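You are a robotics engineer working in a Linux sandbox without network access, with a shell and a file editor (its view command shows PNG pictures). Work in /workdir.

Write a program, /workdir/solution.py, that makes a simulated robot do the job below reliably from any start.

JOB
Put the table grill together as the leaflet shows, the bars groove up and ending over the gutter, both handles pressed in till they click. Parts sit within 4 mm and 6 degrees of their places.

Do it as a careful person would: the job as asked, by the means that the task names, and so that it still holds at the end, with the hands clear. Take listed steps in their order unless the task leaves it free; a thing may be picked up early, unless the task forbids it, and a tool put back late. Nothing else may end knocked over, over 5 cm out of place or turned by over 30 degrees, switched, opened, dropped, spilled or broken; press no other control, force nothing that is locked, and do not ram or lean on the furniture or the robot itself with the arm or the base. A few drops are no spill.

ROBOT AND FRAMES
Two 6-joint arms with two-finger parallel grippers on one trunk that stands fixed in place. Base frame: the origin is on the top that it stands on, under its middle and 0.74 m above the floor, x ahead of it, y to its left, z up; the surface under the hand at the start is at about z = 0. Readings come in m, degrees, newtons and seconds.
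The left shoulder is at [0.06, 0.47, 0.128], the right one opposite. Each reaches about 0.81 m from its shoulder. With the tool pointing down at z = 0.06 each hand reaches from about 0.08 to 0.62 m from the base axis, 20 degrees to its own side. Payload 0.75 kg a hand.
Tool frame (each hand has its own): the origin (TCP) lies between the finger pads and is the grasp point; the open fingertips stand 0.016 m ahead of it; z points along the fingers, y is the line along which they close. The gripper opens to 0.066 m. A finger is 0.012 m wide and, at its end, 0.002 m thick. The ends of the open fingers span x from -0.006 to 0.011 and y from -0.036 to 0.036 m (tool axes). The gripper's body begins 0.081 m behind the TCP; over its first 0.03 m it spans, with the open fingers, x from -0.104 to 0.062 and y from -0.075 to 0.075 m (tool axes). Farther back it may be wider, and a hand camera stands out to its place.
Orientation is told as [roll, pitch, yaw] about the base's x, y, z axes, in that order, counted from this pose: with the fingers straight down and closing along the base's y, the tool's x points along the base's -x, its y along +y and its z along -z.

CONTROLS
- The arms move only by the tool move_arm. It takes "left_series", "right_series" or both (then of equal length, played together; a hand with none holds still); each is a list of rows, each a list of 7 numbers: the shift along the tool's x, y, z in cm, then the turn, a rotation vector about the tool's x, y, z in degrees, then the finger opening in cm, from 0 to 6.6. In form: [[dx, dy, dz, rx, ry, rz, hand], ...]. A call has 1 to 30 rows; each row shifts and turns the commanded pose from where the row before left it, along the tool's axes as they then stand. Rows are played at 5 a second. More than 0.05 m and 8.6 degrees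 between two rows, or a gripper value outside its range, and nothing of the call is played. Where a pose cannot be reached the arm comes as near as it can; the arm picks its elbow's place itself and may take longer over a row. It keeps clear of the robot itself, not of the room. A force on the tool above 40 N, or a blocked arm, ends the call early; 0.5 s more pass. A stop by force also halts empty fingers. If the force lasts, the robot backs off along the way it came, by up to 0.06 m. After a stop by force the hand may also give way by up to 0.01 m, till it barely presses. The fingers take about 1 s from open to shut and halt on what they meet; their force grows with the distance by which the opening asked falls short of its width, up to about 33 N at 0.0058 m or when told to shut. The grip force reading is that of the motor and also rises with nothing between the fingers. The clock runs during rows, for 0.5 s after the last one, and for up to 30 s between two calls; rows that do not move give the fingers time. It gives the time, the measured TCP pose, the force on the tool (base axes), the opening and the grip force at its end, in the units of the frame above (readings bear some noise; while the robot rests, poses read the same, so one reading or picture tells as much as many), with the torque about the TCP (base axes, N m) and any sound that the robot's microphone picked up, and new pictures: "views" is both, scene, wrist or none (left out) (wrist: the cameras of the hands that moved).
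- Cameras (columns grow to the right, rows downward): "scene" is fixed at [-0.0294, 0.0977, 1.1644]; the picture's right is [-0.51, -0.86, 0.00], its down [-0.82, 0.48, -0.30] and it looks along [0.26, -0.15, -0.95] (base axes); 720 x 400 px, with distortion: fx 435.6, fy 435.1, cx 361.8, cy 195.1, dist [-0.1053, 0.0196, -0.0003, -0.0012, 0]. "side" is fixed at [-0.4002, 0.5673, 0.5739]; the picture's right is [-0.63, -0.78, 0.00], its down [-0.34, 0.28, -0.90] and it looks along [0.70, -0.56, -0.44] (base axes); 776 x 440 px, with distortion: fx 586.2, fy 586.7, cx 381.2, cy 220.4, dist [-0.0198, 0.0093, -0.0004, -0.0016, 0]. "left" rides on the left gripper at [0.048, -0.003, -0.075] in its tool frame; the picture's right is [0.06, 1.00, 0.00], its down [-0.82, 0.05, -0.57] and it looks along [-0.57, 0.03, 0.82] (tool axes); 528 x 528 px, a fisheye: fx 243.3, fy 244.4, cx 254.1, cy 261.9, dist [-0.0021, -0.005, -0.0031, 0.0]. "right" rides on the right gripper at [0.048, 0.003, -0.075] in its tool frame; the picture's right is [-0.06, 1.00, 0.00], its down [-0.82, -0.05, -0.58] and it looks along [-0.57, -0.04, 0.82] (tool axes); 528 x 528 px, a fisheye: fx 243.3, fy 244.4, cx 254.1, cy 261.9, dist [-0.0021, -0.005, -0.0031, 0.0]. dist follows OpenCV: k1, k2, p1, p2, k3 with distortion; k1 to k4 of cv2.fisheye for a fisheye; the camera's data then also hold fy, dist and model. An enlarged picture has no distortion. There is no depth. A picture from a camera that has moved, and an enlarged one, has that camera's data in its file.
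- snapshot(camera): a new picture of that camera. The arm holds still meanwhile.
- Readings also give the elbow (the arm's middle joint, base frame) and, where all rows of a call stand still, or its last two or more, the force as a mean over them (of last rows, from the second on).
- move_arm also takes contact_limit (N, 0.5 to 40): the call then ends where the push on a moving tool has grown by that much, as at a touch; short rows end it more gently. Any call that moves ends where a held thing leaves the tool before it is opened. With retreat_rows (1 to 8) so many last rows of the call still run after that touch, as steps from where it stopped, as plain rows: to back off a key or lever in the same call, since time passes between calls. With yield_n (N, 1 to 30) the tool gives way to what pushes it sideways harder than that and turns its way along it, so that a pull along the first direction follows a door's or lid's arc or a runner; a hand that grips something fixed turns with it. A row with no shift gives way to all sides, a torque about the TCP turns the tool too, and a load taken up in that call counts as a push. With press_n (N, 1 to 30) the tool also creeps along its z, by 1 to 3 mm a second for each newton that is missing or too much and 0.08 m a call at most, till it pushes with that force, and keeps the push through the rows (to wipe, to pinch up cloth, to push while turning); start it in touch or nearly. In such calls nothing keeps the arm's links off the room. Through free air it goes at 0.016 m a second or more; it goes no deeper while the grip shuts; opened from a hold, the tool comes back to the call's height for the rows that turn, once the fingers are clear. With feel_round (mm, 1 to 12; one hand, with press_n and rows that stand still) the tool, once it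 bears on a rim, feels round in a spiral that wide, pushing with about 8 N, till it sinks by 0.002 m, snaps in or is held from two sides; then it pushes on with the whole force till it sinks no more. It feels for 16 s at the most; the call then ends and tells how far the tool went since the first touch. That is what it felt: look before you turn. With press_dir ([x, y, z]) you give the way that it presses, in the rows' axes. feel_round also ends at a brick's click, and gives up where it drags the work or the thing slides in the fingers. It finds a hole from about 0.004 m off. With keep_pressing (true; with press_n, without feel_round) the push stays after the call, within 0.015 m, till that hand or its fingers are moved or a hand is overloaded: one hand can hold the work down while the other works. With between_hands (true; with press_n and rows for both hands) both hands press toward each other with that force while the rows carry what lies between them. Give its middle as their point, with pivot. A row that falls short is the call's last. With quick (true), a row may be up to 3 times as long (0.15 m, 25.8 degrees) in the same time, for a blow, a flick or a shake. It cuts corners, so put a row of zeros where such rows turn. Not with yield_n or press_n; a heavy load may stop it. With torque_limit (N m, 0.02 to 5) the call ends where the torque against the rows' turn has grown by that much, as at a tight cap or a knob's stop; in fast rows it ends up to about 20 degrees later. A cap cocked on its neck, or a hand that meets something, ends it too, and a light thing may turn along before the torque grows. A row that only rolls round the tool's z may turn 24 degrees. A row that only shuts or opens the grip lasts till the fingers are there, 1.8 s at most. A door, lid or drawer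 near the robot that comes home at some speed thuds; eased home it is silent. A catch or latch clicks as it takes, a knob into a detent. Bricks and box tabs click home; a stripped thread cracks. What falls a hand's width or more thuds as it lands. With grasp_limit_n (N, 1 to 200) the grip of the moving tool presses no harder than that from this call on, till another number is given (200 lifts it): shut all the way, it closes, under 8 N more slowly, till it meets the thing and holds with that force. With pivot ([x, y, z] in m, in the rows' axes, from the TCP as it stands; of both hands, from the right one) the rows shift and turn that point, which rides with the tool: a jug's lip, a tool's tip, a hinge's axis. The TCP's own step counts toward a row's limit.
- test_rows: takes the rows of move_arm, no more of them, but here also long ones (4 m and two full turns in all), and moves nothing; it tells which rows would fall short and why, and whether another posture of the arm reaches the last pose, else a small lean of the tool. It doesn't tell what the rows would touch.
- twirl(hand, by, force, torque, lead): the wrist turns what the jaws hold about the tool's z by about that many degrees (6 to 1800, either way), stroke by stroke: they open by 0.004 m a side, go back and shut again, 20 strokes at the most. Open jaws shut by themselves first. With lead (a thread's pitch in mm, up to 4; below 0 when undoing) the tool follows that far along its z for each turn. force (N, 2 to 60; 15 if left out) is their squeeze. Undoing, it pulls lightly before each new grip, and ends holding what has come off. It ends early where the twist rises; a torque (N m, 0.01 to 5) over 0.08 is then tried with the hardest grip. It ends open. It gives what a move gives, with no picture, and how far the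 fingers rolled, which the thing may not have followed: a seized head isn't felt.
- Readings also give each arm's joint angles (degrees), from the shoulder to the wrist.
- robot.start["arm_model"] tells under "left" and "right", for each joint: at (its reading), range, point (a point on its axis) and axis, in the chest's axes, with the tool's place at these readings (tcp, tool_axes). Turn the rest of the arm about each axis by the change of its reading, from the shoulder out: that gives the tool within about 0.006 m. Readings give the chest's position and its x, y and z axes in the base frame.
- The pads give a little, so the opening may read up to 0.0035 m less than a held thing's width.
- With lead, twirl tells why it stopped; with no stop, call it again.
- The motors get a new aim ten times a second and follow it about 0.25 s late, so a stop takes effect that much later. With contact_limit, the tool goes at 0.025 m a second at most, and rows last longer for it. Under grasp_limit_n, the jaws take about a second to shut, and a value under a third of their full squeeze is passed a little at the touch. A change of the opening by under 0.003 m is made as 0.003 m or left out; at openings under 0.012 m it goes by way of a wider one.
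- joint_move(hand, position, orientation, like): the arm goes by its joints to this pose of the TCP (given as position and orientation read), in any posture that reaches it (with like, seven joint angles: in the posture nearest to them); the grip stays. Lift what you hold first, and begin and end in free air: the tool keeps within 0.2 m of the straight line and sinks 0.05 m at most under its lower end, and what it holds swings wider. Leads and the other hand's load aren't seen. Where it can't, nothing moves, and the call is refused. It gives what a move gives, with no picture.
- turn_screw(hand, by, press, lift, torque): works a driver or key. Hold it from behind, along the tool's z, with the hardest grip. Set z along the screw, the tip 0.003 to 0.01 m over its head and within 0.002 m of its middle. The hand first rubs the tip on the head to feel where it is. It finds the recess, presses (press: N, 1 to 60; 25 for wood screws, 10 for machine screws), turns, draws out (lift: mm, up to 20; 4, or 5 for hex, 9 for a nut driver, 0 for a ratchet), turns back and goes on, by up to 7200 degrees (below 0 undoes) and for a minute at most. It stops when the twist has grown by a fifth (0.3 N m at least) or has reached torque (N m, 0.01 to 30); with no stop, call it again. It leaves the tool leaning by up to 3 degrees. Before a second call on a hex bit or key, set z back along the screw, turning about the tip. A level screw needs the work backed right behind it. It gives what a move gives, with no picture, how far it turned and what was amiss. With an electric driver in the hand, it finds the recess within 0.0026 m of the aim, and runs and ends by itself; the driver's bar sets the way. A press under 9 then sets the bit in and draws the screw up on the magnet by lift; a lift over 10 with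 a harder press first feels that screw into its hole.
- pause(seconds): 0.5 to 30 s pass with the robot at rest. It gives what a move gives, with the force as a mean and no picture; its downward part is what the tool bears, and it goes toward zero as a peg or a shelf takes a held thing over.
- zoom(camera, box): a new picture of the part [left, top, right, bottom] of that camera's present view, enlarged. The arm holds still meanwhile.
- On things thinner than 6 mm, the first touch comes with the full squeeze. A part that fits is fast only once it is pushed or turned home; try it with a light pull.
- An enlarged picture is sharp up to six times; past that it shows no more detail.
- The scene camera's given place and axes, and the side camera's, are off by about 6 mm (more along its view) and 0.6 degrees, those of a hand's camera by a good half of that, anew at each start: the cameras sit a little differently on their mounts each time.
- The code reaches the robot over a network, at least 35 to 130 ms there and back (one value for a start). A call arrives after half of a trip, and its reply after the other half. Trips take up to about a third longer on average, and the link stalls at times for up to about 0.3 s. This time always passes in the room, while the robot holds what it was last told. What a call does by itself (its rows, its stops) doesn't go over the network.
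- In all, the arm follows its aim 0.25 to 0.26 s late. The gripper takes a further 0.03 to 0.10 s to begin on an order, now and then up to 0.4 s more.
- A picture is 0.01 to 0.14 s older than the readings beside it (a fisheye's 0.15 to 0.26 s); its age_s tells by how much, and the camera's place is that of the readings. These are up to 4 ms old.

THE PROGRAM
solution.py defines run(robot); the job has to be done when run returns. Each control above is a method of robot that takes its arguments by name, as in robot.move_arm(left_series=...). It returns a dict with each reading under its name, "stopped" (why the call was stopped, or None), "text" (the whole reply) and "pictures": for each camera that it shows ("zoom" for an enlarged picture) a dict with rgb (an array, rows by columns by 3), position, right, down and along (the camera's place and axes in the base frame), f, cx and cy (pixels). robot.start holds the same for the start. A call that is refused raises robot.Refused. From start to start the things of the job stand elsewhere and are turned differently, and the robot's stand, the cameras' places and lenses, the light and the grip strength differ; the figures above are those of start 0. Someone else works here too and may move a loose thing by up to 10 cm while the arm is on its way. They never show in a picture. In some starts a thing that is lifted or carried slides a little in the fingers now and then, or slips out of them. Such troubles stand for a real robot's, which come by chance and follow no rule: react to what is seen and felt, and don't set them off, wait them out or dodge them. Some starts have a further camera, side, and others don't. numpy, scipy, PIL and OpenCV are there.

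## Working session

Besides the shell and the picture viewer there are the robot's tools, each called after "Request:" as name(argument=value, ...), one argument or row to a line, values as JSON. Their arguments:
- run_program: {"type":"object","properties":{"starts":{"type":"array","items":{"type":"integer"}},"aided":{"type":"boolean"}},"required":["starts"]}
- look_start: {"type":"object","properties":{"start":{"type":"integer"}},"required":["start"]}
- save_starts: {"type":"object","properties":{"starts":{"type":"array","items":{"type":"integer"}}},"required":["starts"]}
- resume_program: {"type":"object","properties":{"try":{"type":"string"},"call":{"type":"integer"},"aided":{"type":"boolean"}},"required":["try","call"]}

Start 0 reads:
time: 0.0
left_position: [0.3223, 0.145, 0.2504]
left_orientation: [0.9, 0.7, -0.1]
left_ft_force: [1.0, 0.0, -0.4]
left_moment: [0.01, -0.02, 0.0]
left_finger_gap: 0.0659
left_grip_force: 0.0
left_joint angles: [51.1, 12.9, 0.0, 68.9, 0.0, 99.4, 50.9]
left_elbow: [0.1381, 0.3731, 0.407]
right_position: [0.3322, -0.1171, 0.2497]
right_orientation: [-1.0, 0.7, 0.5]
right_ft_force: [-0.2, -0.2, 0.9]
right_moment: [-0.02, 0.01, 0.01]
right_finger_gap: 0.0659
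right_grip_force: 0.0
right_joint angles: [52.4, 19.4, 0.0, 59.4, -0.1, 102.5, 51.9]
right_elbow: [0.1551, -0.3471, 0.391]
chest position: [0.0001, -0.0001, 0.1279]
chest axes: [[1.0, 0.0004, 0.0], [-0.0004, 1.0, 0.0], [0.0, 0.0, 1.0]]
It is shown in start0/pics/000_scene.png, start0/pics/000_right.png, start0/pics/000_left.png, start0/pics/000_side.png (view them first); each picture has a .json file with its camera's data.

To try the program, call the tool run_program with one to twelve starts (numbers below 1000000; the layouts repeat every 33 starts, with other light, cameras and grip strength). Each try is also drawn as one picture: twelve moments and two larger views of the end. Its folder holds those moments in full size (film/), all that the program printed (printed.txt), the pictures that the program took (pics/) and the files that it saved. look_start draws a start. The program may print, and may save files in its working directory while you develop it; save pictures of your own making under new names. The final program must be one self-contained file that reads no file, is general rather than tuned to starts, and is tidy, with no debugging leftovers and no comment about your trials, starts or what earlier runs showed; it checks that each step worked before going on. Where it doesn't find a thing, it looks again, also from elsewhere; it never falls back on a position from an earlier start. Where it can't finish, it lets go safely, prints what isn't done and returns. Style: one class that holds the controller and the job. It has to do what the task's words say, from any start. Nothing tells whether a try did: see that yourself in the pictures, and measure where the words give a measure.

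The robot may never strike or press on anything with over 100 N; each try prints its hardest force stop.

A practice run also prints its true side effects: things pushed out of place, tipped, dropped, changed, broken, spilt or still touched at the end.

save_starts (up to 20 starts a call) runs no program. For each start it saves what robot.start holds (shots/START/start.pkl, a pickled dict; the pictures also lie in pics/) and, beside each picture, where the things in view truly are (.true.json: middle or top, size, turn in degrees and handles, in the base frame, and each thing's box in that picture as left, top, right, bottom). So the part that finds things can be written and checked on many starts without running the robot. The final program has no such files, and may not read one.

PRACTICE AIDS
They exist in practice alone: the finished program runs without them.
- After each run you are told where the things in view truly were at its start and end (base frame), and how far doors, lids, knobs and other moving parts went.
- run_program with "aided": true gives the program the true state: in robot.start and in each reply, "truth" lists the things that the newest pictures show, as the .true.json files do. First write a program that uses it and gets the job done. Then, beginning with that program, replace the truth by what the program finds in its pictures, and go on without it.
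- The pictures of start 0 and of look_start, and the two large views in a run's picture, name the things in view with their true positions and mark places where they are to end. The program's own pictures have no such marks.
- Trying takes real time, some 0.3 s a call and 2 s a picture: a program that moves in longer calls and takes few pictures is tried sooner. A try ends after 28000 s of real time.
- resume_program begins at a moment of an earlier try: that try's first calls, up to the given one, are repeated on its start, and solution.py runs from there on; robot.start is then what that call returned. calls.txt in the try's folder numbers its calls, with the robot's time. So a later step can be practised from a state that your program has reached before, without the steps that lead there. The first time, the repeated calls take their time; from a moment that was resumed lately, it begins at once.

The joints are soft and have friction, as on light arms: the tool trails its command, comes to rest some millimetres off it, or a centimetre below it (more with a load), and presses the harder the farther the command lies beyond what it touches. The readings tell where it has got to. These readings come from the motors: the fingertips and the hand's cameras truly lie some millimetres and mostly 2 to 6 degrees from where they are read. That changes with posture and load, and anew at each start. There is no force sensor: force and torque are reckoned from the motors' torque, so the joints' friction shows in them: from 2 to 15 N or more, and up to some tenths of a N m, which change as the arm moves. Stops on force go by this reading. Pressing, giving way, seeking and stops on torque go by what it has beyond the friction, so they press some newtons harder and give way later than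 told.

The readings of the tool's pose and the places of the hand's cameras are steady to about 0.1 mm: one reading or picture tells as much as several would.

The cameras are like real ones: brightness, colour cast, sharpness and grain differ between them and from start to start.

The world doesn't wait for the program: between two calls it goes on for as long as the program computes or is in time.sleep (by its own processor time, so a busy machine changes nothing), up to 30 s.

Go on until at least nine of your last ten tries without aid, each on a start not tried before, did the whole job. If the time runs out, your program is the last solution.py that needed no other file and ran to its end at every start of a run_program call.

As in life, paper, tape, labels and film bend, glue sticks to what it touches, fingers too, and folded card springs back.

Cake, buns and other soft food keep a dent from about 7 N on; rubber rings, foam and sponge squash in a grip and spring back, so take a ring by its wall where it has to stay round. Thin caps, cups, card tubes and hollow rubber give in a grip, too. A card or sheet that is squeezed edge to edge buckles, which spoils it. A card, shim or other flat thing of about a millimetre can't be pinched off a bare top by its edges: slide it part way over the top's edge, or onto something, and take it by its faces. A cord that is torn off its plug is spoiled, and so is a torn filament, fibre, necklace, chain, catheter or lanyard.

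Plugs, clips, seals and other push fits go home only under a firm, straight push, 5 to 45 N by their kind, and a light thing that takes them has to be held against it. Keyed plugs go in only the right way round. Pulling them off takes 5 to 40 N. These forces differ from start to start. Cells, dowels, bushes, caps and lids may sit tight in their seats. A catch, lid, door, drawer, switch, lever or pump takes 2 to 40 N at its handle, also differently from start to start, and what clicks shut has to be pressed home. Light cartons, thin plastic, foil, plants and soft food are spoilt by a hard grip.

```bash
cd /workdir; ls -laR . | head -50; for f in start0/pics/*.json; do echo $f; cat $f; echo; done; nproc; python3 -V
```

```text
.:
total 16
drwxr-xr-x  4 agent agent 4096 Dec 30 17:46 .
drwxr-xr-x 22 root  root  4096 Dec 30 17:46 ..
drwxr-xr-x  2 agent agent 4096 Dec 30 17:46 pics
drwxr-xr-x  3 agent agent 4096 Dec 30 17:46 start0

./pics:
total 8
drwxr-xr-x 2 agent agent 4096 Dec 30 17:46 .
drwxr-xr-x 4 agent agent 4096 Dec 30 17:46 ..

./start0:
total 12
drwxr-xr-x 3 agent agent 4096 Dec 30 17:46 .
drwxr-xr-x 4 agent agent 4096 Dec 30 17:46 ..
drwxr-xr-x 2 agent agent 4096 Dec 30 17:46 pics

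./start0/pics:
total 1656
drwxr-xr-x 2 agent agent   4096 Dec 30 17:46 .
drwxr-xr-x 3 agent agent   4096 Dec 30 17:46 ..
-rw-r--r-- 1 agent agent    270 Jan  1  1970 000_left.json
-rw-r--r-- 1 agent agent 331124 Jan  1  1970 000_left.png
-rw-r--r-- 1 agent agent    275 Jan  1  1970 000_right.json
-rw-r--r-- 1 agent agent 345242 Jan  1  1970 000_right.png
-rw-r--r-- 1 agent agent    280 Jan  1  1970 000_scene.json
-rw-r--r-- 1 agent agent 451147 Jan  1  1970 000_scene.png
-rw-r--r-- 1 agent agent    280 Jan  1  1970 000_side.json
-rw-r--r-- 1 agent agent 535514 Jan  1  1970 000_side.png
start0/pics/000_left.json
{"position": [0.2762, 0.1395, 0.325], "right": [-0.0578, 0.9982, 0.0162], "down": [0.8241, 0.0385, 0.5651], "along": [0.5635, 0.046, -0.8249], "f": 243.3, "cx": 254.1, "cy": 261.9, "fy": 244.4, "dist": [-0.0021, -0.005, -0.0031, 0.0], "model": "fisheye", "age_s": 0.177}
start0/pics/000_right.json
{"position": [0.2847, -0.1126, 0.3245], "right": [0.0504, 0.9985, -0.0189], "down": [0.8239, -0.0308, 0.5658], "along": [0.5644, -0.0441, -0.8243], "f": 243.3, "cx": 254.1, "cy": 261.9, "fy": 244.4, "dist": [-0.0021, -0.005, -0.0031, 0.0], "model": "fisheye", "age_s": 0.165}
start0/pics/000_scene.json
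{"position": [-0.0294, 0.0977, 1.1644], "right": [-0.5073, -0.8618, 0.0], "down": [-0.8209, 0.4832, -0.3044], "along": [0.2623, -0.1544, -0.9525], "f": 435.6, "cx": 361.8, "cy": 195.1, "fy": 435.1, "dist": [-0.1053, 0.0196, -0.0003, -0.0012, 0], "model": "radial", "age_s": 0.113}
start0/pics/000_side.json
{"position": [-0.4002, 0.5673, 0.5739], "right": [-0.6293, -0.7772, 0.0], "down": [-0.3431, 0.2778, -0.8973], "along": [0.6974, -0.5646, -0.4415], "f": 586.2, "cx": 381.2, "cy": 220.4, "fy": 586.7, "dist": [-0.0198, 0.0093, -0.0004, -0.0016, 0], "model": "radial", "age_s": 0.131}
2
Python 3.13.15
```

View /workdir/start0/pics/000_scene.png

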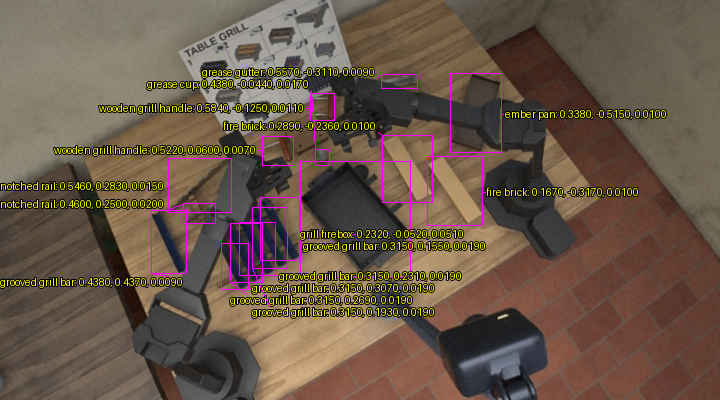

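View /workdir/start0/pics/000_right.png

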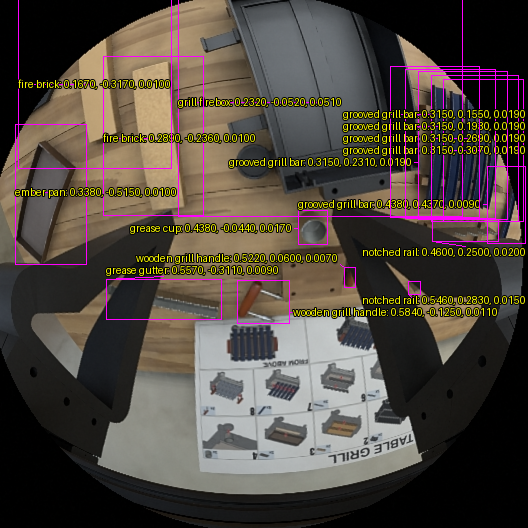

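View /workdir/start0/pics/000_left.png

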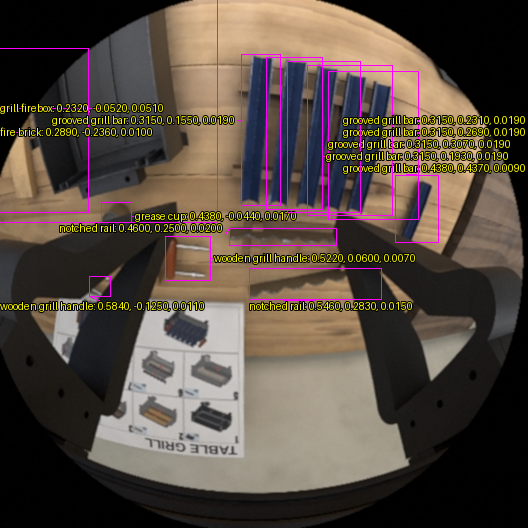

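View /workdir/start0/pics/000_side.png

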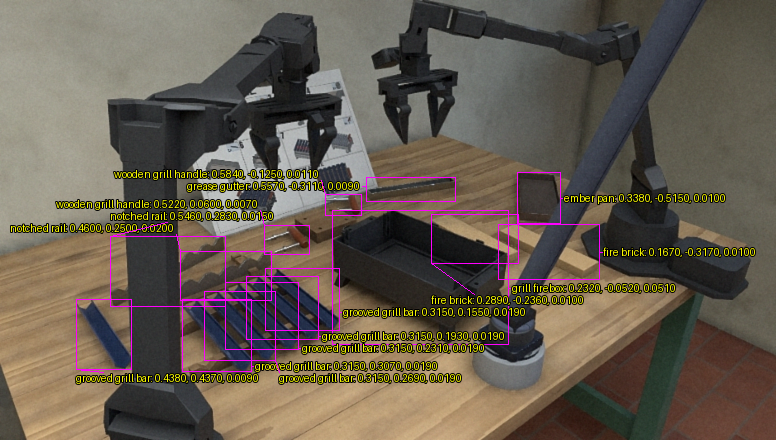

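Request:
save_starts(
  starts=[0,1,2,3,4,5,6,7,8,9,10,11,12,13,14,15,16,17,18,19],
)

```text
shots/0: start.pkl, pics/000_scene.true.json, pics/000_right.true.json, pics/000_left.true.json, pics/000_side.true.json
shots/1: start.pkl, pics/000_scene.true.json, pics/000_right.true.json, pics/000_left.true.json, pics/000_side.true.json
shots/2: start.pkl, pics/000_scene.true.json, pics/000_right.true.json, pics/000_left.true.json, pics/000_side.true.json
shots/3: start.pkl, pics/000_scene.true.json, pics/000_right.true.json, pics/000_left.true.json, pics/000_side.true.json
shots/4: start.pkl, pics/000_scene.true.json, pics/000_right.true.json, pics/000_left.true.json, pics/000_side.true.json
shots/5: start.pkl, pics/000_scene.true.json, pics/000_right.true.json, pics/000_left.true.json, pics/000_side.true.json
shots/6: start.pkl, pics/000_scene.true.json, pics/000_right.true.json, pics/000_left.true.json, pics/000_side.true.json
shots/7: start.pkl, pics/000_scene.true.json, pics/000_right.true.json, pics/000_left.true.json, pics/000_side.true.json
shots/8: start.pkl, pics/000_scene.true.json, pics/000_right.true.json, pics/000_left.true.json, pics/000_side.true.json
shots/9: start.pkl, pics/000_scene.true.json, pics/000_right.true.json, pics/000_left.true.json, pics/000_side.true.json
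shots/10: start.pkl, pics/000_scene.true.json, pics/000_right.true.json, pics/000_left.true.json, pics/000_side.true.json
shots/11: start.pkl, pics/000_scene.true.json, pics/000_right.true.json, pics/000_left.true.json, pics/000_side.true.json
shots/12: start.pkl, pics/000_scene.true.json, pics/000_right.true.json, pics/000_left.true.json, pics/000_side.true.json
shots/13: start.pkl, pics/000_scene.true.json, pics/000_right.true.json, pics/000_left.true.json, pics/000_side.true.json
shots/14: start.pkl, pics/000_scene.true.json, pics/000_right.true.json, pics/000_left.true.json, pics/000_side.true.json
shots/15: start.pkl, pics/000_scene.true.json, pics/000_right.true.json, pics/000_left.true.json, pics/000_side.true.json
shots/16: start.pkl, pics/000_scene.true.json, pics/000_right.true.json, pics/000_left.true.json, pics/000_side.true.json
shots/17: start.pkl, pics/000_scene.true.json, pics/000_right.true.json, pics/000_left.true.json, pics/000_side.true.json
shots/18: start.pkl, pics/000_scene.true.json, pics/000_right.true.json, pics/000_left.true.json, pics/000_side.true.json
shots/19: start.pkl, pics/000_scene.true.json, pics/000_right.true.json, pics/000_left.true.json, pics/000_side.true.json
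```

```bash
cd /workdir; ls -R shots | head -40; cat shots/0/pics/*scene*.true.json
```

```text
shots:
0
1
10
11
12
13
14
15
16
17
18
19
2
3
4
5
6
7
8
9

shots/0:
pics
start.pkl

shots/0/pics:
000_left.json
000_left.png
000_left.true.json
000_right.json
000_right.png
000_right.true.json
000_scene.json
000_scene.png
000_scene.true.json
000_side.json
000_side.png
000_side.true.json

{"time_s": 0.0, "things": [{"name": "grill firebox", "centre": [0.232, -0.052, 0.051], "size": [0.286, 0.207, 0.101], "yaw": 10.0, "tilt": 0, "foot_top_z": [0.0, 0.101], "box": [300, 161, 410, 277]}, {"name": "fire brick", "centre": [0.289, -0.236, 0.01], "size": [0.2, 0.05, 0.02], "yaw": -3.0, "tilt": 0, "foot_top_z": [0.0, 0.02], "box": [382, 135, 432, 202]}, {"name": "fire brick", "centre": [0.167, -0.317, 0.01], "size": [0.2, 0.05, 0.02], "yaw": 0.0, "tilt": 0, "foot_top_z": [0.0, 0.02], "box": [427, 156, 482, 225]}, {"name": "ember pan", "centre": [0.338, -0.515, 0.01], "size": [0.239, 0.091, 0.019], "yaw": -50.0, "tilt": 0, "foot_top_z": [0.0, 0.019], "box": [450, 73, 501, 152]}, {"name": "grease cup", "centre": [0.438, -0.044, 0.017], "size": [0.036, 0.036, 0.034], "yaw": 95.0, "tilt": 0, "foot_top_z": [0.0, 0.034], "box": [315, 149, 329, 165]}, {"name": "grease gutter", "centre": [0.557, -0.311, 0.009], "size": [0.22, 0.027, 0.018], "yaw": -108.0, "tilt": 0, "foot_top_z": [0.0, 0.018], "box": [381, 74, 417, 88]}, {"name": "notched rail", "centre": [0.46, 0.25, 0.02], "size": [0.242, 0.004, 0.03], "yaw": -90.0, "tilt": 0, "foot_top_z": [0.005, 0.035], "box": [183, 203, 215, 223]}, {"name": "notched rail", "centre": [0.546, 0.283, 0.015], "size": [0.242, 0.004, 0.03], "yaw": -74.0, "tilt": 0, "foot_top_z": [0.0, 0.03], "box": [168, 158, 231, 212]}, {"name": "grooved grill bar", "centre":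 [0.438, 0.437, 0.009], "size": [0.024, 0.19, 0.018], "yaw": -89.0, "tilt": 0, "foot_top_z": [0.0, 0.018], "box": [151, 210, 186, 273]}, {"name": "grooved grill bar", "centre": [0.315, 0.307, 0.019], "size": [0.024, 0.19, 0.018], "yaw": -90.0, "tilt": 0, "foot_top_z": [0.01, 0.028], "box": [221, 243, 248, 289]}, {"name": "grooved grill bar", "centre": [0.315, 0.269, 0.019], "size": [0.024, 0.19, 0.018], "yaw": -90.0, "tilt": 0, "foot_top_z": [0.01, 0.028], "box": [230, 223, 262, 282]}, {"name": "grooved grill bar", "centre": [0.315, 0.231, 0.019], "size": [0.024, 0.19, 0.018], "yaw": -90.0, "tilt": 0, "foot_top_z": [0.01, 0.028], "box": [239, 222, 275, 275]}, {"name": "grooved grill bar", "centre": [0.315, 0.193, 0.019], "size": [0.024, 0.19, 0.018], "yaw": -90.0, "tilt": 0, "foot_top_z": [0.01, 0.028], "box": [252, 207, 287, 268]}, {"name": "grooved grill bar", "centre": [0.315, 0.155, 0.019], "size": [0.024, 0.19, 0.018], "yaw": -90.0, "tilt": 0, "foot_top_z": [0.01, 0.028], "box": [260, 197, 299, 260]}, {"name": "wooden grill handle", "centre": [0.522, 0.06, 0.007], "size": [0.019, 0.08, 0.072], "yaw": 81.0, "tilt": 85, "foot_top_z": [-0.005, 0.02], "box": [262, 136, 293, 165]}, {"name": "wooden grill handle", "centre": [0.584, -0.125, 0.011], "size": [0.019, 0.08, 0.072], "yaw": -119.0, "tilt": 94, "foot_top_z": [-0.001, 0.023], "box": [310, 93, 334, 120]}]}
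```

```bash
cd /workdir; cat > solution.py <<'EOF'
import numpy as np
from PIL import Image
def run(robot):
    print(robot.start.keys())
    print(robot.start['text'])
    print(robot.start['arm_model'])
    print(robot.start.get('truth'))
    print([m for m in dir(robot) if not m.startswith('_')])
    for cam,box in [('right',[190,310,430,480]),('left',[50,295,250,465]),('scene',[170,0,360,130]),('side',[200,60,400,240]),('side',[320,190,520,330]),('scene',[290,150,420,280]),('right',[190,0,420,210]),('side',[170,220,370,380])]:
        r=robot.zoom(camera=cam,box=box)
        p=r['pictures']['zoom']
        print({k:v for k,v in p.items() if k!='rgb'},p['rgb'].shape)
        print(r['text'])
EOF
python3 - <<'EOF'
import pickle,json
for s in range(20):
    d=pickle.load(open(f'/workdir/shots/{s}/start.pkl','rb'))
    print(s,list(d['pictures'].keys()),d['left_position'],d['right_position'], d['pictures']['scene']['position'])
print(d.keys())
EOF
```

```text
0 ['scene', 'right', 'left', 'side'] [0.3223, 0.145, 0.2504] [0.3322, -0.1171, 0.2497] [-0.0294  0.0977  1.1644]
1 ['scene', 'right', 'left', 'side'] [0.2756, 0.2219, 0.3025] [0.2868, -0.0145, 0.249] [-0.0117 -0.1197  1.523 ]
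2 ['scene', 'right', 'left', 'side'] [0.3229, 0.3719, 0.2837] [0.3003, -0.4701, 0.3238] [ 0.0833 -0.0042  1.2282]
3 ['scene', 'right', 'left', 'side'] [0.2905, 0.3014, 0.3036] [0.3005, -0.4704, 0.3242] [ 0.0162 -0.182   1.176 ]
4 ['scene', 'right', 'left', 'side'] [0.3051, 0.1799, 0.2994] [0.2863, -0.0291, 0.2488] [-0.0037 -0.0122  1.5548]
5 ['scene', 'right', 'left', 'side'] [0.3221, 0.1447, 0.2498] [0.2998, -0.1879, 0.2974] [-0.0292 -0.4839  1.4817]
6 ['scene', 'right', 'left', 'side'] [0.362, 0.459, 0.321] [0.2999, -0.4704, 0.324] [-0.1409 -0.0917  1.4607]
7 ['scene', 'right', 'left', 'side'] [0.3054, 0.3736, 0.2523] [0.3003, -0.4699, 0.3237] [0.1261 0.081  1.2351]
8 ['scene', 'right', 'left', 'side'] [0.3026, 0.2888, 0.2776] [0.3001, -0.4697, 0.3239] [-0.0323  0.0203  1.164 ]
9 ['scene', 'right', 'left', 'side'] [0.2784, 0.2202, 0.3195] [0.3481, -0.0505, 0.2488] [ 0.102  -0.0195  1.1813]
10 ['scene', 'right', 'left', 'side'] [0.316, 0.2756, 0.3176] [0.3002, -0.4695, 0.3242] [ 0.1095 -0.1481  1.1775]
11 ['scene', 'right', 'left', 'side'] [0.2689, 0.1074, 0.2846] [0.2724, -0.0952, 0.2911] [0.0404 0.1373 1.1537]
12 ['scene', 'right', 'left', 'side'] [0.3671, 0.3697, 0.2515] [0.3001, -0.4697, 0.324] [-0.1154  0.0662  1.1733]
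13 ['scene', 'right', 'left', 'side'] [0.3477, 0.2321, 0.2504] [0.2768, -0.0812, 0.2791] [ 0.0732 -0.0962  1.1593]
14 ['scene', 'right', 'left', 'side'] [0.2831, 0.2125, 0.2865] [0.3465, -0.0626, 0.2481] [-0.0143  0.0439  1.4941]
15 ['scene', 'right', 'left', 'side'] [0.2985, 0.1905, 0.2504] [0.3385, -0.0967, 0.2484] [-0.149  -0.1687  1.5366]
16 ['scene', 'right', 'left', 'side'] [0.3407, 0.2426, 0.2503] [0.2695, -0.1004, 0.2851] [0.0934 0.0106 1.2024]
17 ['scene', 'right', 'left', 'side'] [0.3125, 0.2792, 0.2828] [0.3486, -0.0563, 0.2475] [ 0.039  -0.0245  1.1804]
18 ['scene', 'right', 'left', 'side'] [0.3233, 0.1426, 0.2506] [0.3193, -0.1507, 0.2507] [-0.0566 -0.2434  1.483 ]
19 ['scene', 'right', 'left', 'side'] [0.3908, 0.3645, 0.2513] [0.3003, -0.4697, 0.324] [ 0.0644 -0.1749  1.2125]
dict_keys(['stopped', 'text', 'time', 'left_position', 'left_orientation', 'left_ft_force', 'left_moment', 'left_finger_gap', 'left_grip_force', 'left_joint angles', 'left_elbow', 'right_position', 'right_orientation', 'right_ft_force', 'right_moment', 'right_finger_gap', 'right_grip_force', 'right_joint angles', 'right_elbow', 'chest position', 'chest axes', 'pictures', 'arm_model'])
```

Request:
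run_program(
  starts=[0],
  aided=true,
)

```text
start 0: the program ran to its end; ended at 1 s after 8 calls; force stops 0; side effects: none; picture: runs/002_start0/film.png
truly, at the start (base frame, m): grill firebox middle [0.232, -0.052, 0.051], turned 10.0 degrees; fire brick middle [0.289, -0.236, 0.01], turned -3.0 degrees; fire brick middle [0.167, -0.317, 0.01], turned 0.0 degrees; ember pan middle [0.338, -0.515, 0.01], turned -50.0 degrees; grease cup middle [0.438, -0.044, 0.017], turned 95.0 degrees; grease gutter middle [0.557, -0.311, 0.009], turned -108.0 degrees; notched rail middle [0.46, 0.25, 0.02], turned -90.0 degrees; notched rail middle [0.546, 0.283, 0.015], turned -74.0 degrees; grooved grill bar middle [0.438, 0.437, 0.009], turned -89.0 degrees; grooved grill bar middle [0.315, 0.307, 0.019], turned -90.0 degrees; grooved grill bar middle [0.315, 0.269, 0.019], turned -90.0 degrees; grooved grill bar middle [0.315, 0.231, 0.019], turned -90.0 degrees; grooved grill bar middle [0.315, 0.193, 0.019], turned -90.0 degrees; grooved grill bar middle [0.315, 0.155, 0.019], turned -90.0 degrees; wooden grill handle middle [0.522, 0.06, 0.007], turned 81.0 degrees; wooden grill handle middle [0.584, -0.125, 0.011], turned -119.0 degrees
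truly, at the end (base frame, m): grill firebox middle [0.232, -0.052, 0.051], turned 10.0 degrees; fire brick middle [0.289, -0.236, 0.01], turned -3.0 degrees; fire brick middle [0.167, -0.317, 0.01], turned 0.0 degrees; ember pan middle [0.338, -0.515, 0.01], turned -50.0 degrees; grease cup middle [0.438, -0.044, 0.017], turned 95.0 degrees; grease gutter middle [0.557, -0.311, 0.009], turned -108.0 degrees; notched rail middle [0.46, 0.25, 0.02], turned -90.0 degrees; notched rail middle [0.546, 0.283, 0.015], turned -74.0 degrees; grooved grill bar middle [0.438, 0.437, 0.009], turned -89.0 degrees; grooved grill bar middle [0.315, 0.307, 0.019], turned -90.0 degrees; grooved grill bar middle [0.315, 0.269, 0.019], turned -90.0 degrees; grooved grill bar middle [0.315, 0.231, 0.019], turned -90.0 degrees; grooved grill bar middle [0.315, 0.193, 0.019], turned -90.0 degrees; grooved grill bar middle [0.315, 0.155, 0.019], turned -90.0 degrees; wooden grill handle middle [0.522, 0.06, 0.007], turned 81.0 degrees; wooden grill handle middle [0.584, -0.125, 0.011], turned -119.0 degrees
.584, -0.125, 0.011], 'size': [0.019, 0.08, 0.072], 'yaw': -119.0, 'tilt': 94, 'foot_top_z': [-0.001, 0.023]}]
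['Refused', 'start']
{'position': array([ 0.2847, -0.1127,  0.3245]), 'right': array([ 0.0507,  0.9985, -0.0189]), 'down': array([ 0.8239, -0.0311,  0.5658]), 'along': array([ 0.5645, -0.0443, -0.8243]), 'f': 208.7, 'cx': 80.4, 'cy': 80.4, 'age_s': 0.168} (528, 528, 3)
0.86 times; it has an f, cx and cy of its own
{'position': array([0.2762, 0.1394, 0.325 ]), 'right': array([-0.0574,  0.9982,  0.0162]), 'down': array([0.8241, 0.0382, 0.5651]), 'along': array([ 0.5635,  0.0458, -0.8249]), 'f': 248.1, 'cx': 532.0, 'cy': -4.3, 'age_s': 0.184} (528, 528, 3)
1.02 times; it has an f, cx and cy of its own
{'position': array([-0.0294,  0.0977,  1.1644]), 'right': array([-0.5073, -0.8618,  0.    ]), 'down': array([-0.8209,  0.4832, -0.3044]), 'along': array([ 0.2623, -0.1544, -0.9525]), 'f': 1257.2, 'cx': 650.5, 'cy': 586.9, 'age_s': 0.123} (399, 720, 3)
2.89 times; it has an f, cx and cy of its own
{'position': array([-0.4002,  0.5673,  0.5739]), 'right': array([-0.6293, -0.7772,  0.    ]), 'down': array([-0.3431,  0.2778, -0.8973]), 'along': array([ 0.6974, -0.5646, -0.4415]), 'f': 1439.8, 'cx': 587.5, 'cy': 394.2, 'age_s': 0.111} (443, 776, 3)
2.46 times; it has an f, cx and cy of its own
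{'position': array([-0.4002,  0.5673,  0.5739]), 'right': array([-0.6293, -0.7772,  0.    ]), 'down': array([-0.3431,  0.2778, -0.8973]), 'along': array([ 0.6974, -0.5646, -0.4415]), 'f': 1849.1, 'cx': 264.8, 'cy': 95.9, 'age_s': 0.124} (443, 776, 3)
3.15 times; it has an f, cx and cy of its own
{'position': array([-0.0294,  0.0977,  1.1644]), 'right': array([-0.5073, -0.8618,  0.    ]), 'down': array([-0.8209,  0.4832, -0.3044]), 'along': array([ 0.2623, -0.1544, -0.9525]), 'f': 1326.5, 'cx': 380.6, 'cy': 138.0, 'age_s': 0.11} (399, 720, 3)
3.05 times; it has an f, cx and cy of its own
{'position': array([ 0.2847, -0.1126,  0.3245]), 'right': array([ 0.0507,  0.9985, -0.0174]), 'down': array([ 0.8237, -0.0319,  0.5661]), 'along': array([ 0.5647, -0.043 , -0.8242]), 'f': 123.1, 'cx': 263.8, 'cy': 263.8, 'age_s': 0.165} (528, 528, 3)
0.51 times; it has an f, cx and cy of its own
{'position': array([-0.4002,  0.5673,  0.5739]), 'right': array([-0.6293, -0.7772,  0.    ]), 'down': array([-0.3431,  0.2778, -0.8973]), 'along': array([ 0.6974, -0.5646, -0.4415]), 'f': 1617.3, 'cx': 695.2, 'cy': 1.0, 'age_s': 0.134} (443, 776, 3)
2.76 times; it has an f, cx and cy of its own
```

```bash
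cd /workdir; ls runs/002_start0 runs/002_start0/*/; cat runs/002_start0/printed.txt | head -c 6000; cat runs/002_start0/calls.txt
```

```text
runs/002_start0:
calls.txt
film
film.png
pics
printed.txt
solution.py

runs/002_start0/film/:
00_0s.png
01_0s.png
02_0s.png
03_0s.png
04_0s.png
05_0s.png
06_1s.png
07_1s.png
08_1s.png
09_1s.png
10_1s.png
11_1s.png

runs/002_start0/pics/:
000_left.json
000_left.png
000_right.json
000_right.png
000_scene.json
000_scene.png
000_side.json
000_side.png
001_zoom.json
001_zoom.png
002_zoom.json
002_zoom.png
003_zoom.json
003_zoom.png
004_zoom.json
004_zoom.png
005_zoom.json
005_zoom.png
006_zoom.json
006_zoom.png
007_zoom.json
007_zoom.png
008_zoom.json
008_zoom.png
dict_keys(['stopped', 'text', 'time', 'left_position', 'left_orientation', 'left_ft_force', 'left_moment', 'left_finger_gap', 'left_grip_force', 'left_joint angles', 'left_elbow', 'right_position', 'right_orientation', 'right_ft_force', 'right_moment', 'right_finger_gap', 'right_grip_force', 'right_joint angles', 'right_elbow', 'chest position', 'chest axes', 'truth', 'pictures', 'arm_model'])
time: 0.0
left_position: [0.3223, 0.145, 0.2504]
left_orientation: [0.9, 0.7, -0.1]
left_ft_force: [1.0, 0.0, -0.4]
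left_moment: [0.01, -0.02, 0.0]
left_finger_gap: 0.0659
left_grip_force: 0.0
left_joint angles: [51.1, 12.9, 0.0, 68.9, 0.0, 99.4, 50.9]
left_elbow: [0.1381, 0.3731, 0.407]
right_position: [0.3322, -0.1171, 0.2497]
right_orientation: [-1.0, 0.7, 0.5]
right_ft_force: [-0.2, -0.2, 0.9]
right_moment: [-0.02, 0.01, 0.01]
right_finger_gap: 0.0659
right_grip_force: 0.0
right_joint angles: [52.4, 19.4, 0.0, 59.4, -0.1, 102.5, 51.9]
right_elbow: [0.1551, -0.3471, 0.391]
chest position: [0.0001, -0.0001, 0.1279]
chest axes: [[1.0, 0.0004, 0.0], [-0.0004, 1.0, 0.0], [0.0, 0.0, 1.0]]
{'left': {'at': [51.08, 12.87, 0.0, 68.93, 0.04, 99.38, 50.89], 'range': [[-175.0, 175.0], [-104.0, 70.0], [0.0, 0.0], [2.0, 178.0], [-175.0, 175.0], [-105.0, 126.0], [-175.0, 175.0]], 'point': [[0.06, 0.47, -0.048], [0.06, 0.47, 0.0], [0.06, 0.47, 0.0], [0.1384, 0.3729, 0.2792], [0.2628, 0.2188, 0.3078], [0.325, 0.1418, 0.322], [0.3236, 0.1435, 0.2173]], 'axis': [[0.0, 0.0, -1.0], [0.778, 0.6282, 0.0], [0.0, 0.0, 0.0], [0.778, 0.6282, 0.0], [-0.6218, 0.7701, -0.1426], [0.7781, 0.6281, -0.0007], [0.0135, -0.0156, 0.9998]], 'slides': [False, False, False, False, False, False, False], 'tcp': [0.3223, 0.1449, 0.1223], 'tool_axes': [[-0.9999, 0.0026, 0.0128], [0.0028, 0.9999, 0.0156], [-0.0127, 0.0156, -0.9998]]}, 'right': {'at': [52.39, 19.37, 0.0, 59.44, -0.06, 102.47, 51.86], 'range': [[-175.0, 175.0], [-104.0, 70.0], [0.0, 0.0], [2.0, 178.0], [-175.0, 175.0], [-105.0, 126.0], [-175.0, 175.0]], 'point': [[0.06, -0.47, -0.048], [0.06, -0.47, 0.0], [0.06, -0.47, 0.0], [0.155, -0.3467, 0.2633], [0.2747, -0.1912, 0.3021], [0.3346, -0.1135, 0.3215], [0.3333, -0.1155, 0.2168]], 'axis': [[0.0, 0.0, 1.0], [-0.7922, 0.6103, 0.0], [0.0, 0.0, 0.0], [-0.7922, 0.6103, 0.0], [0.5987, 0.7771, 0.194], [-0.792, 0.6105,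 -0.0011], [-0.0128, -0.0184, -0.9998]], 'slides': [False, False, False, False, False, False, False], 'tcp': [0.3321, -0.1172, 0.1218], 'tool_axes': [[-0.9999, -0.0081, 0.0121], [-0.0084, 0.9998, -0.0183], [-0.012, -0.0184, -0.9998]]}}
[{'name': 'grill firebox', 'centre': [0.232, -0.052, 0.051], 'size': [0.286, 0.207, 0.101], 'yaw': 10.0, 'tilt': 0, 'foot_top_z': [0.0, 0.101]}, {'name': 'fire brick', 'centre': [0.289, -0.236, 0.01], 'size': [0.2, 0.05, 0.02], 'yaw': -3.0, 'tilt': 0, 'foot_top_z': [0.0, 0.02]}, {'name': 'fire brick', 'centre': [0.167, -0.317, 0.01], 'size': [0.2, 0.05, 0.02], 'yaw': 0.0, 'tilt': 0, 'foot_top_z': [0.0, 0.02]}, {'name': 'ember pan', 'centre': [0.338, -0.515, 0.01], 'size': [0.239, 0.091, 0.019], 'yaw': -50.0, 'tilt': 0, 'foot_top_z': [0.0, 0.019]}, {'name': 'grease cup', 'centre': [0.438, -0.044, 0.017], 'size': [0.036, 0.036, 0.034], 'yaw': 95.0, 'tilt': 0, 'foot_top_z': [0.0, 0.034]}, {'name': 'grease gutter', 'centre': [0.557, -0.311, 0.009], 'size': [0.22, 0.027, 0.018], 'yaw': -108.0, 'tilt': 0, 'foot_top_z': [0.0, 0.018]}, {'name': 'notched rail', 'centre': [0.46, 0.25, 0.02], 'size': [0.242, 0.004, 0.03], 'yaw': -90.0, 'tilt': 0, 'foot_top_z': [0.005, 0.035]}, {'name': 'notched rail', 'centre': [0.546, 0.283, 0.015], 'size': [0.242, 0.004, 0.03], 'yaw': -74.0, 'tilt': 0, 'foot_top_z': [0.0, 0.03]}, {'name': 'grooved grill bar', 'centre': [0.438, 0.437, 0.009], 'size': [0.024, 0.19, 0.018], 'yaw': -89.0, 'tilt': 0, 'foot_top_z': [0.0, 0.018]}, {'name': 'grooved grill bar', 'centre': [0.315, 0.307, 0.019], 'size': [0.024, 0.19, 0.018], 'yaw': -90.0, 'tilt': 0, 'foot_top_z': [0.01, 0.028]}, {'name': 'grooved grill bar', 'centre': [0.315, 0.269, 0.019], 'size': [0.024, 0.19, 0.018], 'yaw': -90.0, 'tilt': 0, 'foot_top_z': [0.01, 0.028]},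 {'name': 'grooved grill bar', 'centre': [0.315, 0.231, 0.019], 'size': [0.024, 0.19, 0.018], 'yaw': -90.0, 'tilt': 0, 'foot_top_z': [0.01, 0.028]}, {'name': 'grooved grill bar', 'centre': [0.315, 0.193, 0.019], 'size': [0.024, 0.19, 0.018], 'yaw': -90.0, 'tilt': 0, 'foot_top_z': [0.01, 0.028]}, {'name': 'grooved grill bar', 'centre': [0.315, 0.155, 0.019], 'size': [0.024, 0.19, 0.018], 'yaw': -90.0, 'tilt': 0, 'foot_top_z': [0.01, 0.028]}, {'name': 'wooden grill handle', 'centre': [0.522, 0.06, 0.007], 'size': [0.019, 0.08, 0.072], 'yaw': 81.0, 'tilt': 85, 'foot_top_z': [-0.005, 0.02]}, {'name': 'wooden grill handle', 'centre': [0.584, -0.125, 0.011], 'size': [0.019, 0.08, 0.072], 'yaw': -119.0, 'tilt': 94, 'foot_top_z': [-0.001, 0.023]}]
['Refused', 'start']
{'position': array([ 0.2847, -0.1127,  0.3245]), 'right': array([ 0.0507,  0.9985, -0.0189]), 'down': array([ 0.8239, -0.0311,  0.5658]), 'along': array([ 0.5645, -0.0443, -0.8243]), 'f': 208.7, 'cx': 80.4, 'cy': 80.4, 'age_s': 0.168} (528, 528, 3)
0.86 times; it has an f, cx and cy of its own
{'position': array([0.2762, 0.1394, 0.325 ]), 'right': array([-0.0574,  0.9982,  0.0162]), 'down': array([0.8241, 0.0382, 0.5651]), 'along': array([ 0.5635,  0.0458, -0.8249]), 'f': 248.1, 'cx': 532.0, 'cy': -4.3, 'age_s': 0.184} (528, 528, 3)
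1.02 times; it has an f, cx and cy of its own
{'position': array([-0.0294,  0.0977,  1.1644]), 'right': array([-0.5073, -0.8618,  0.    ]), 'down': array([-0.8209,  0.4832, -0.3044]), 'along': array([ 0.2623, -0.1544, -0.9525]), 'f': 1257.2, 'cx': 650.5, 'cy': 586.9, 'age_s': 0.123} (399, 720, 3)
2.89 times; it has an f, cx and cy of its own
{'position': array([-0.4002,  0.5673,  0.5739]), 'right': array([-0.6293, -0.7772,  0.    ]), 'down': array([-0.3431,  0.2778, -0.8973]), 'along': array([ 0.6974, -0.5646, -0.4415]), 'f': 1439.8, 'cx': 587.5, 'cy': 394.2, 'age_s': 0.1 0.1 s zoom
2 0.1 s zoom
3 0.2 s zoom
4 0.3 s zoom
5 0.4 s zoom
6 0.4 s zoom
7 0.5 s zoom
8 0.6 s zoom
```

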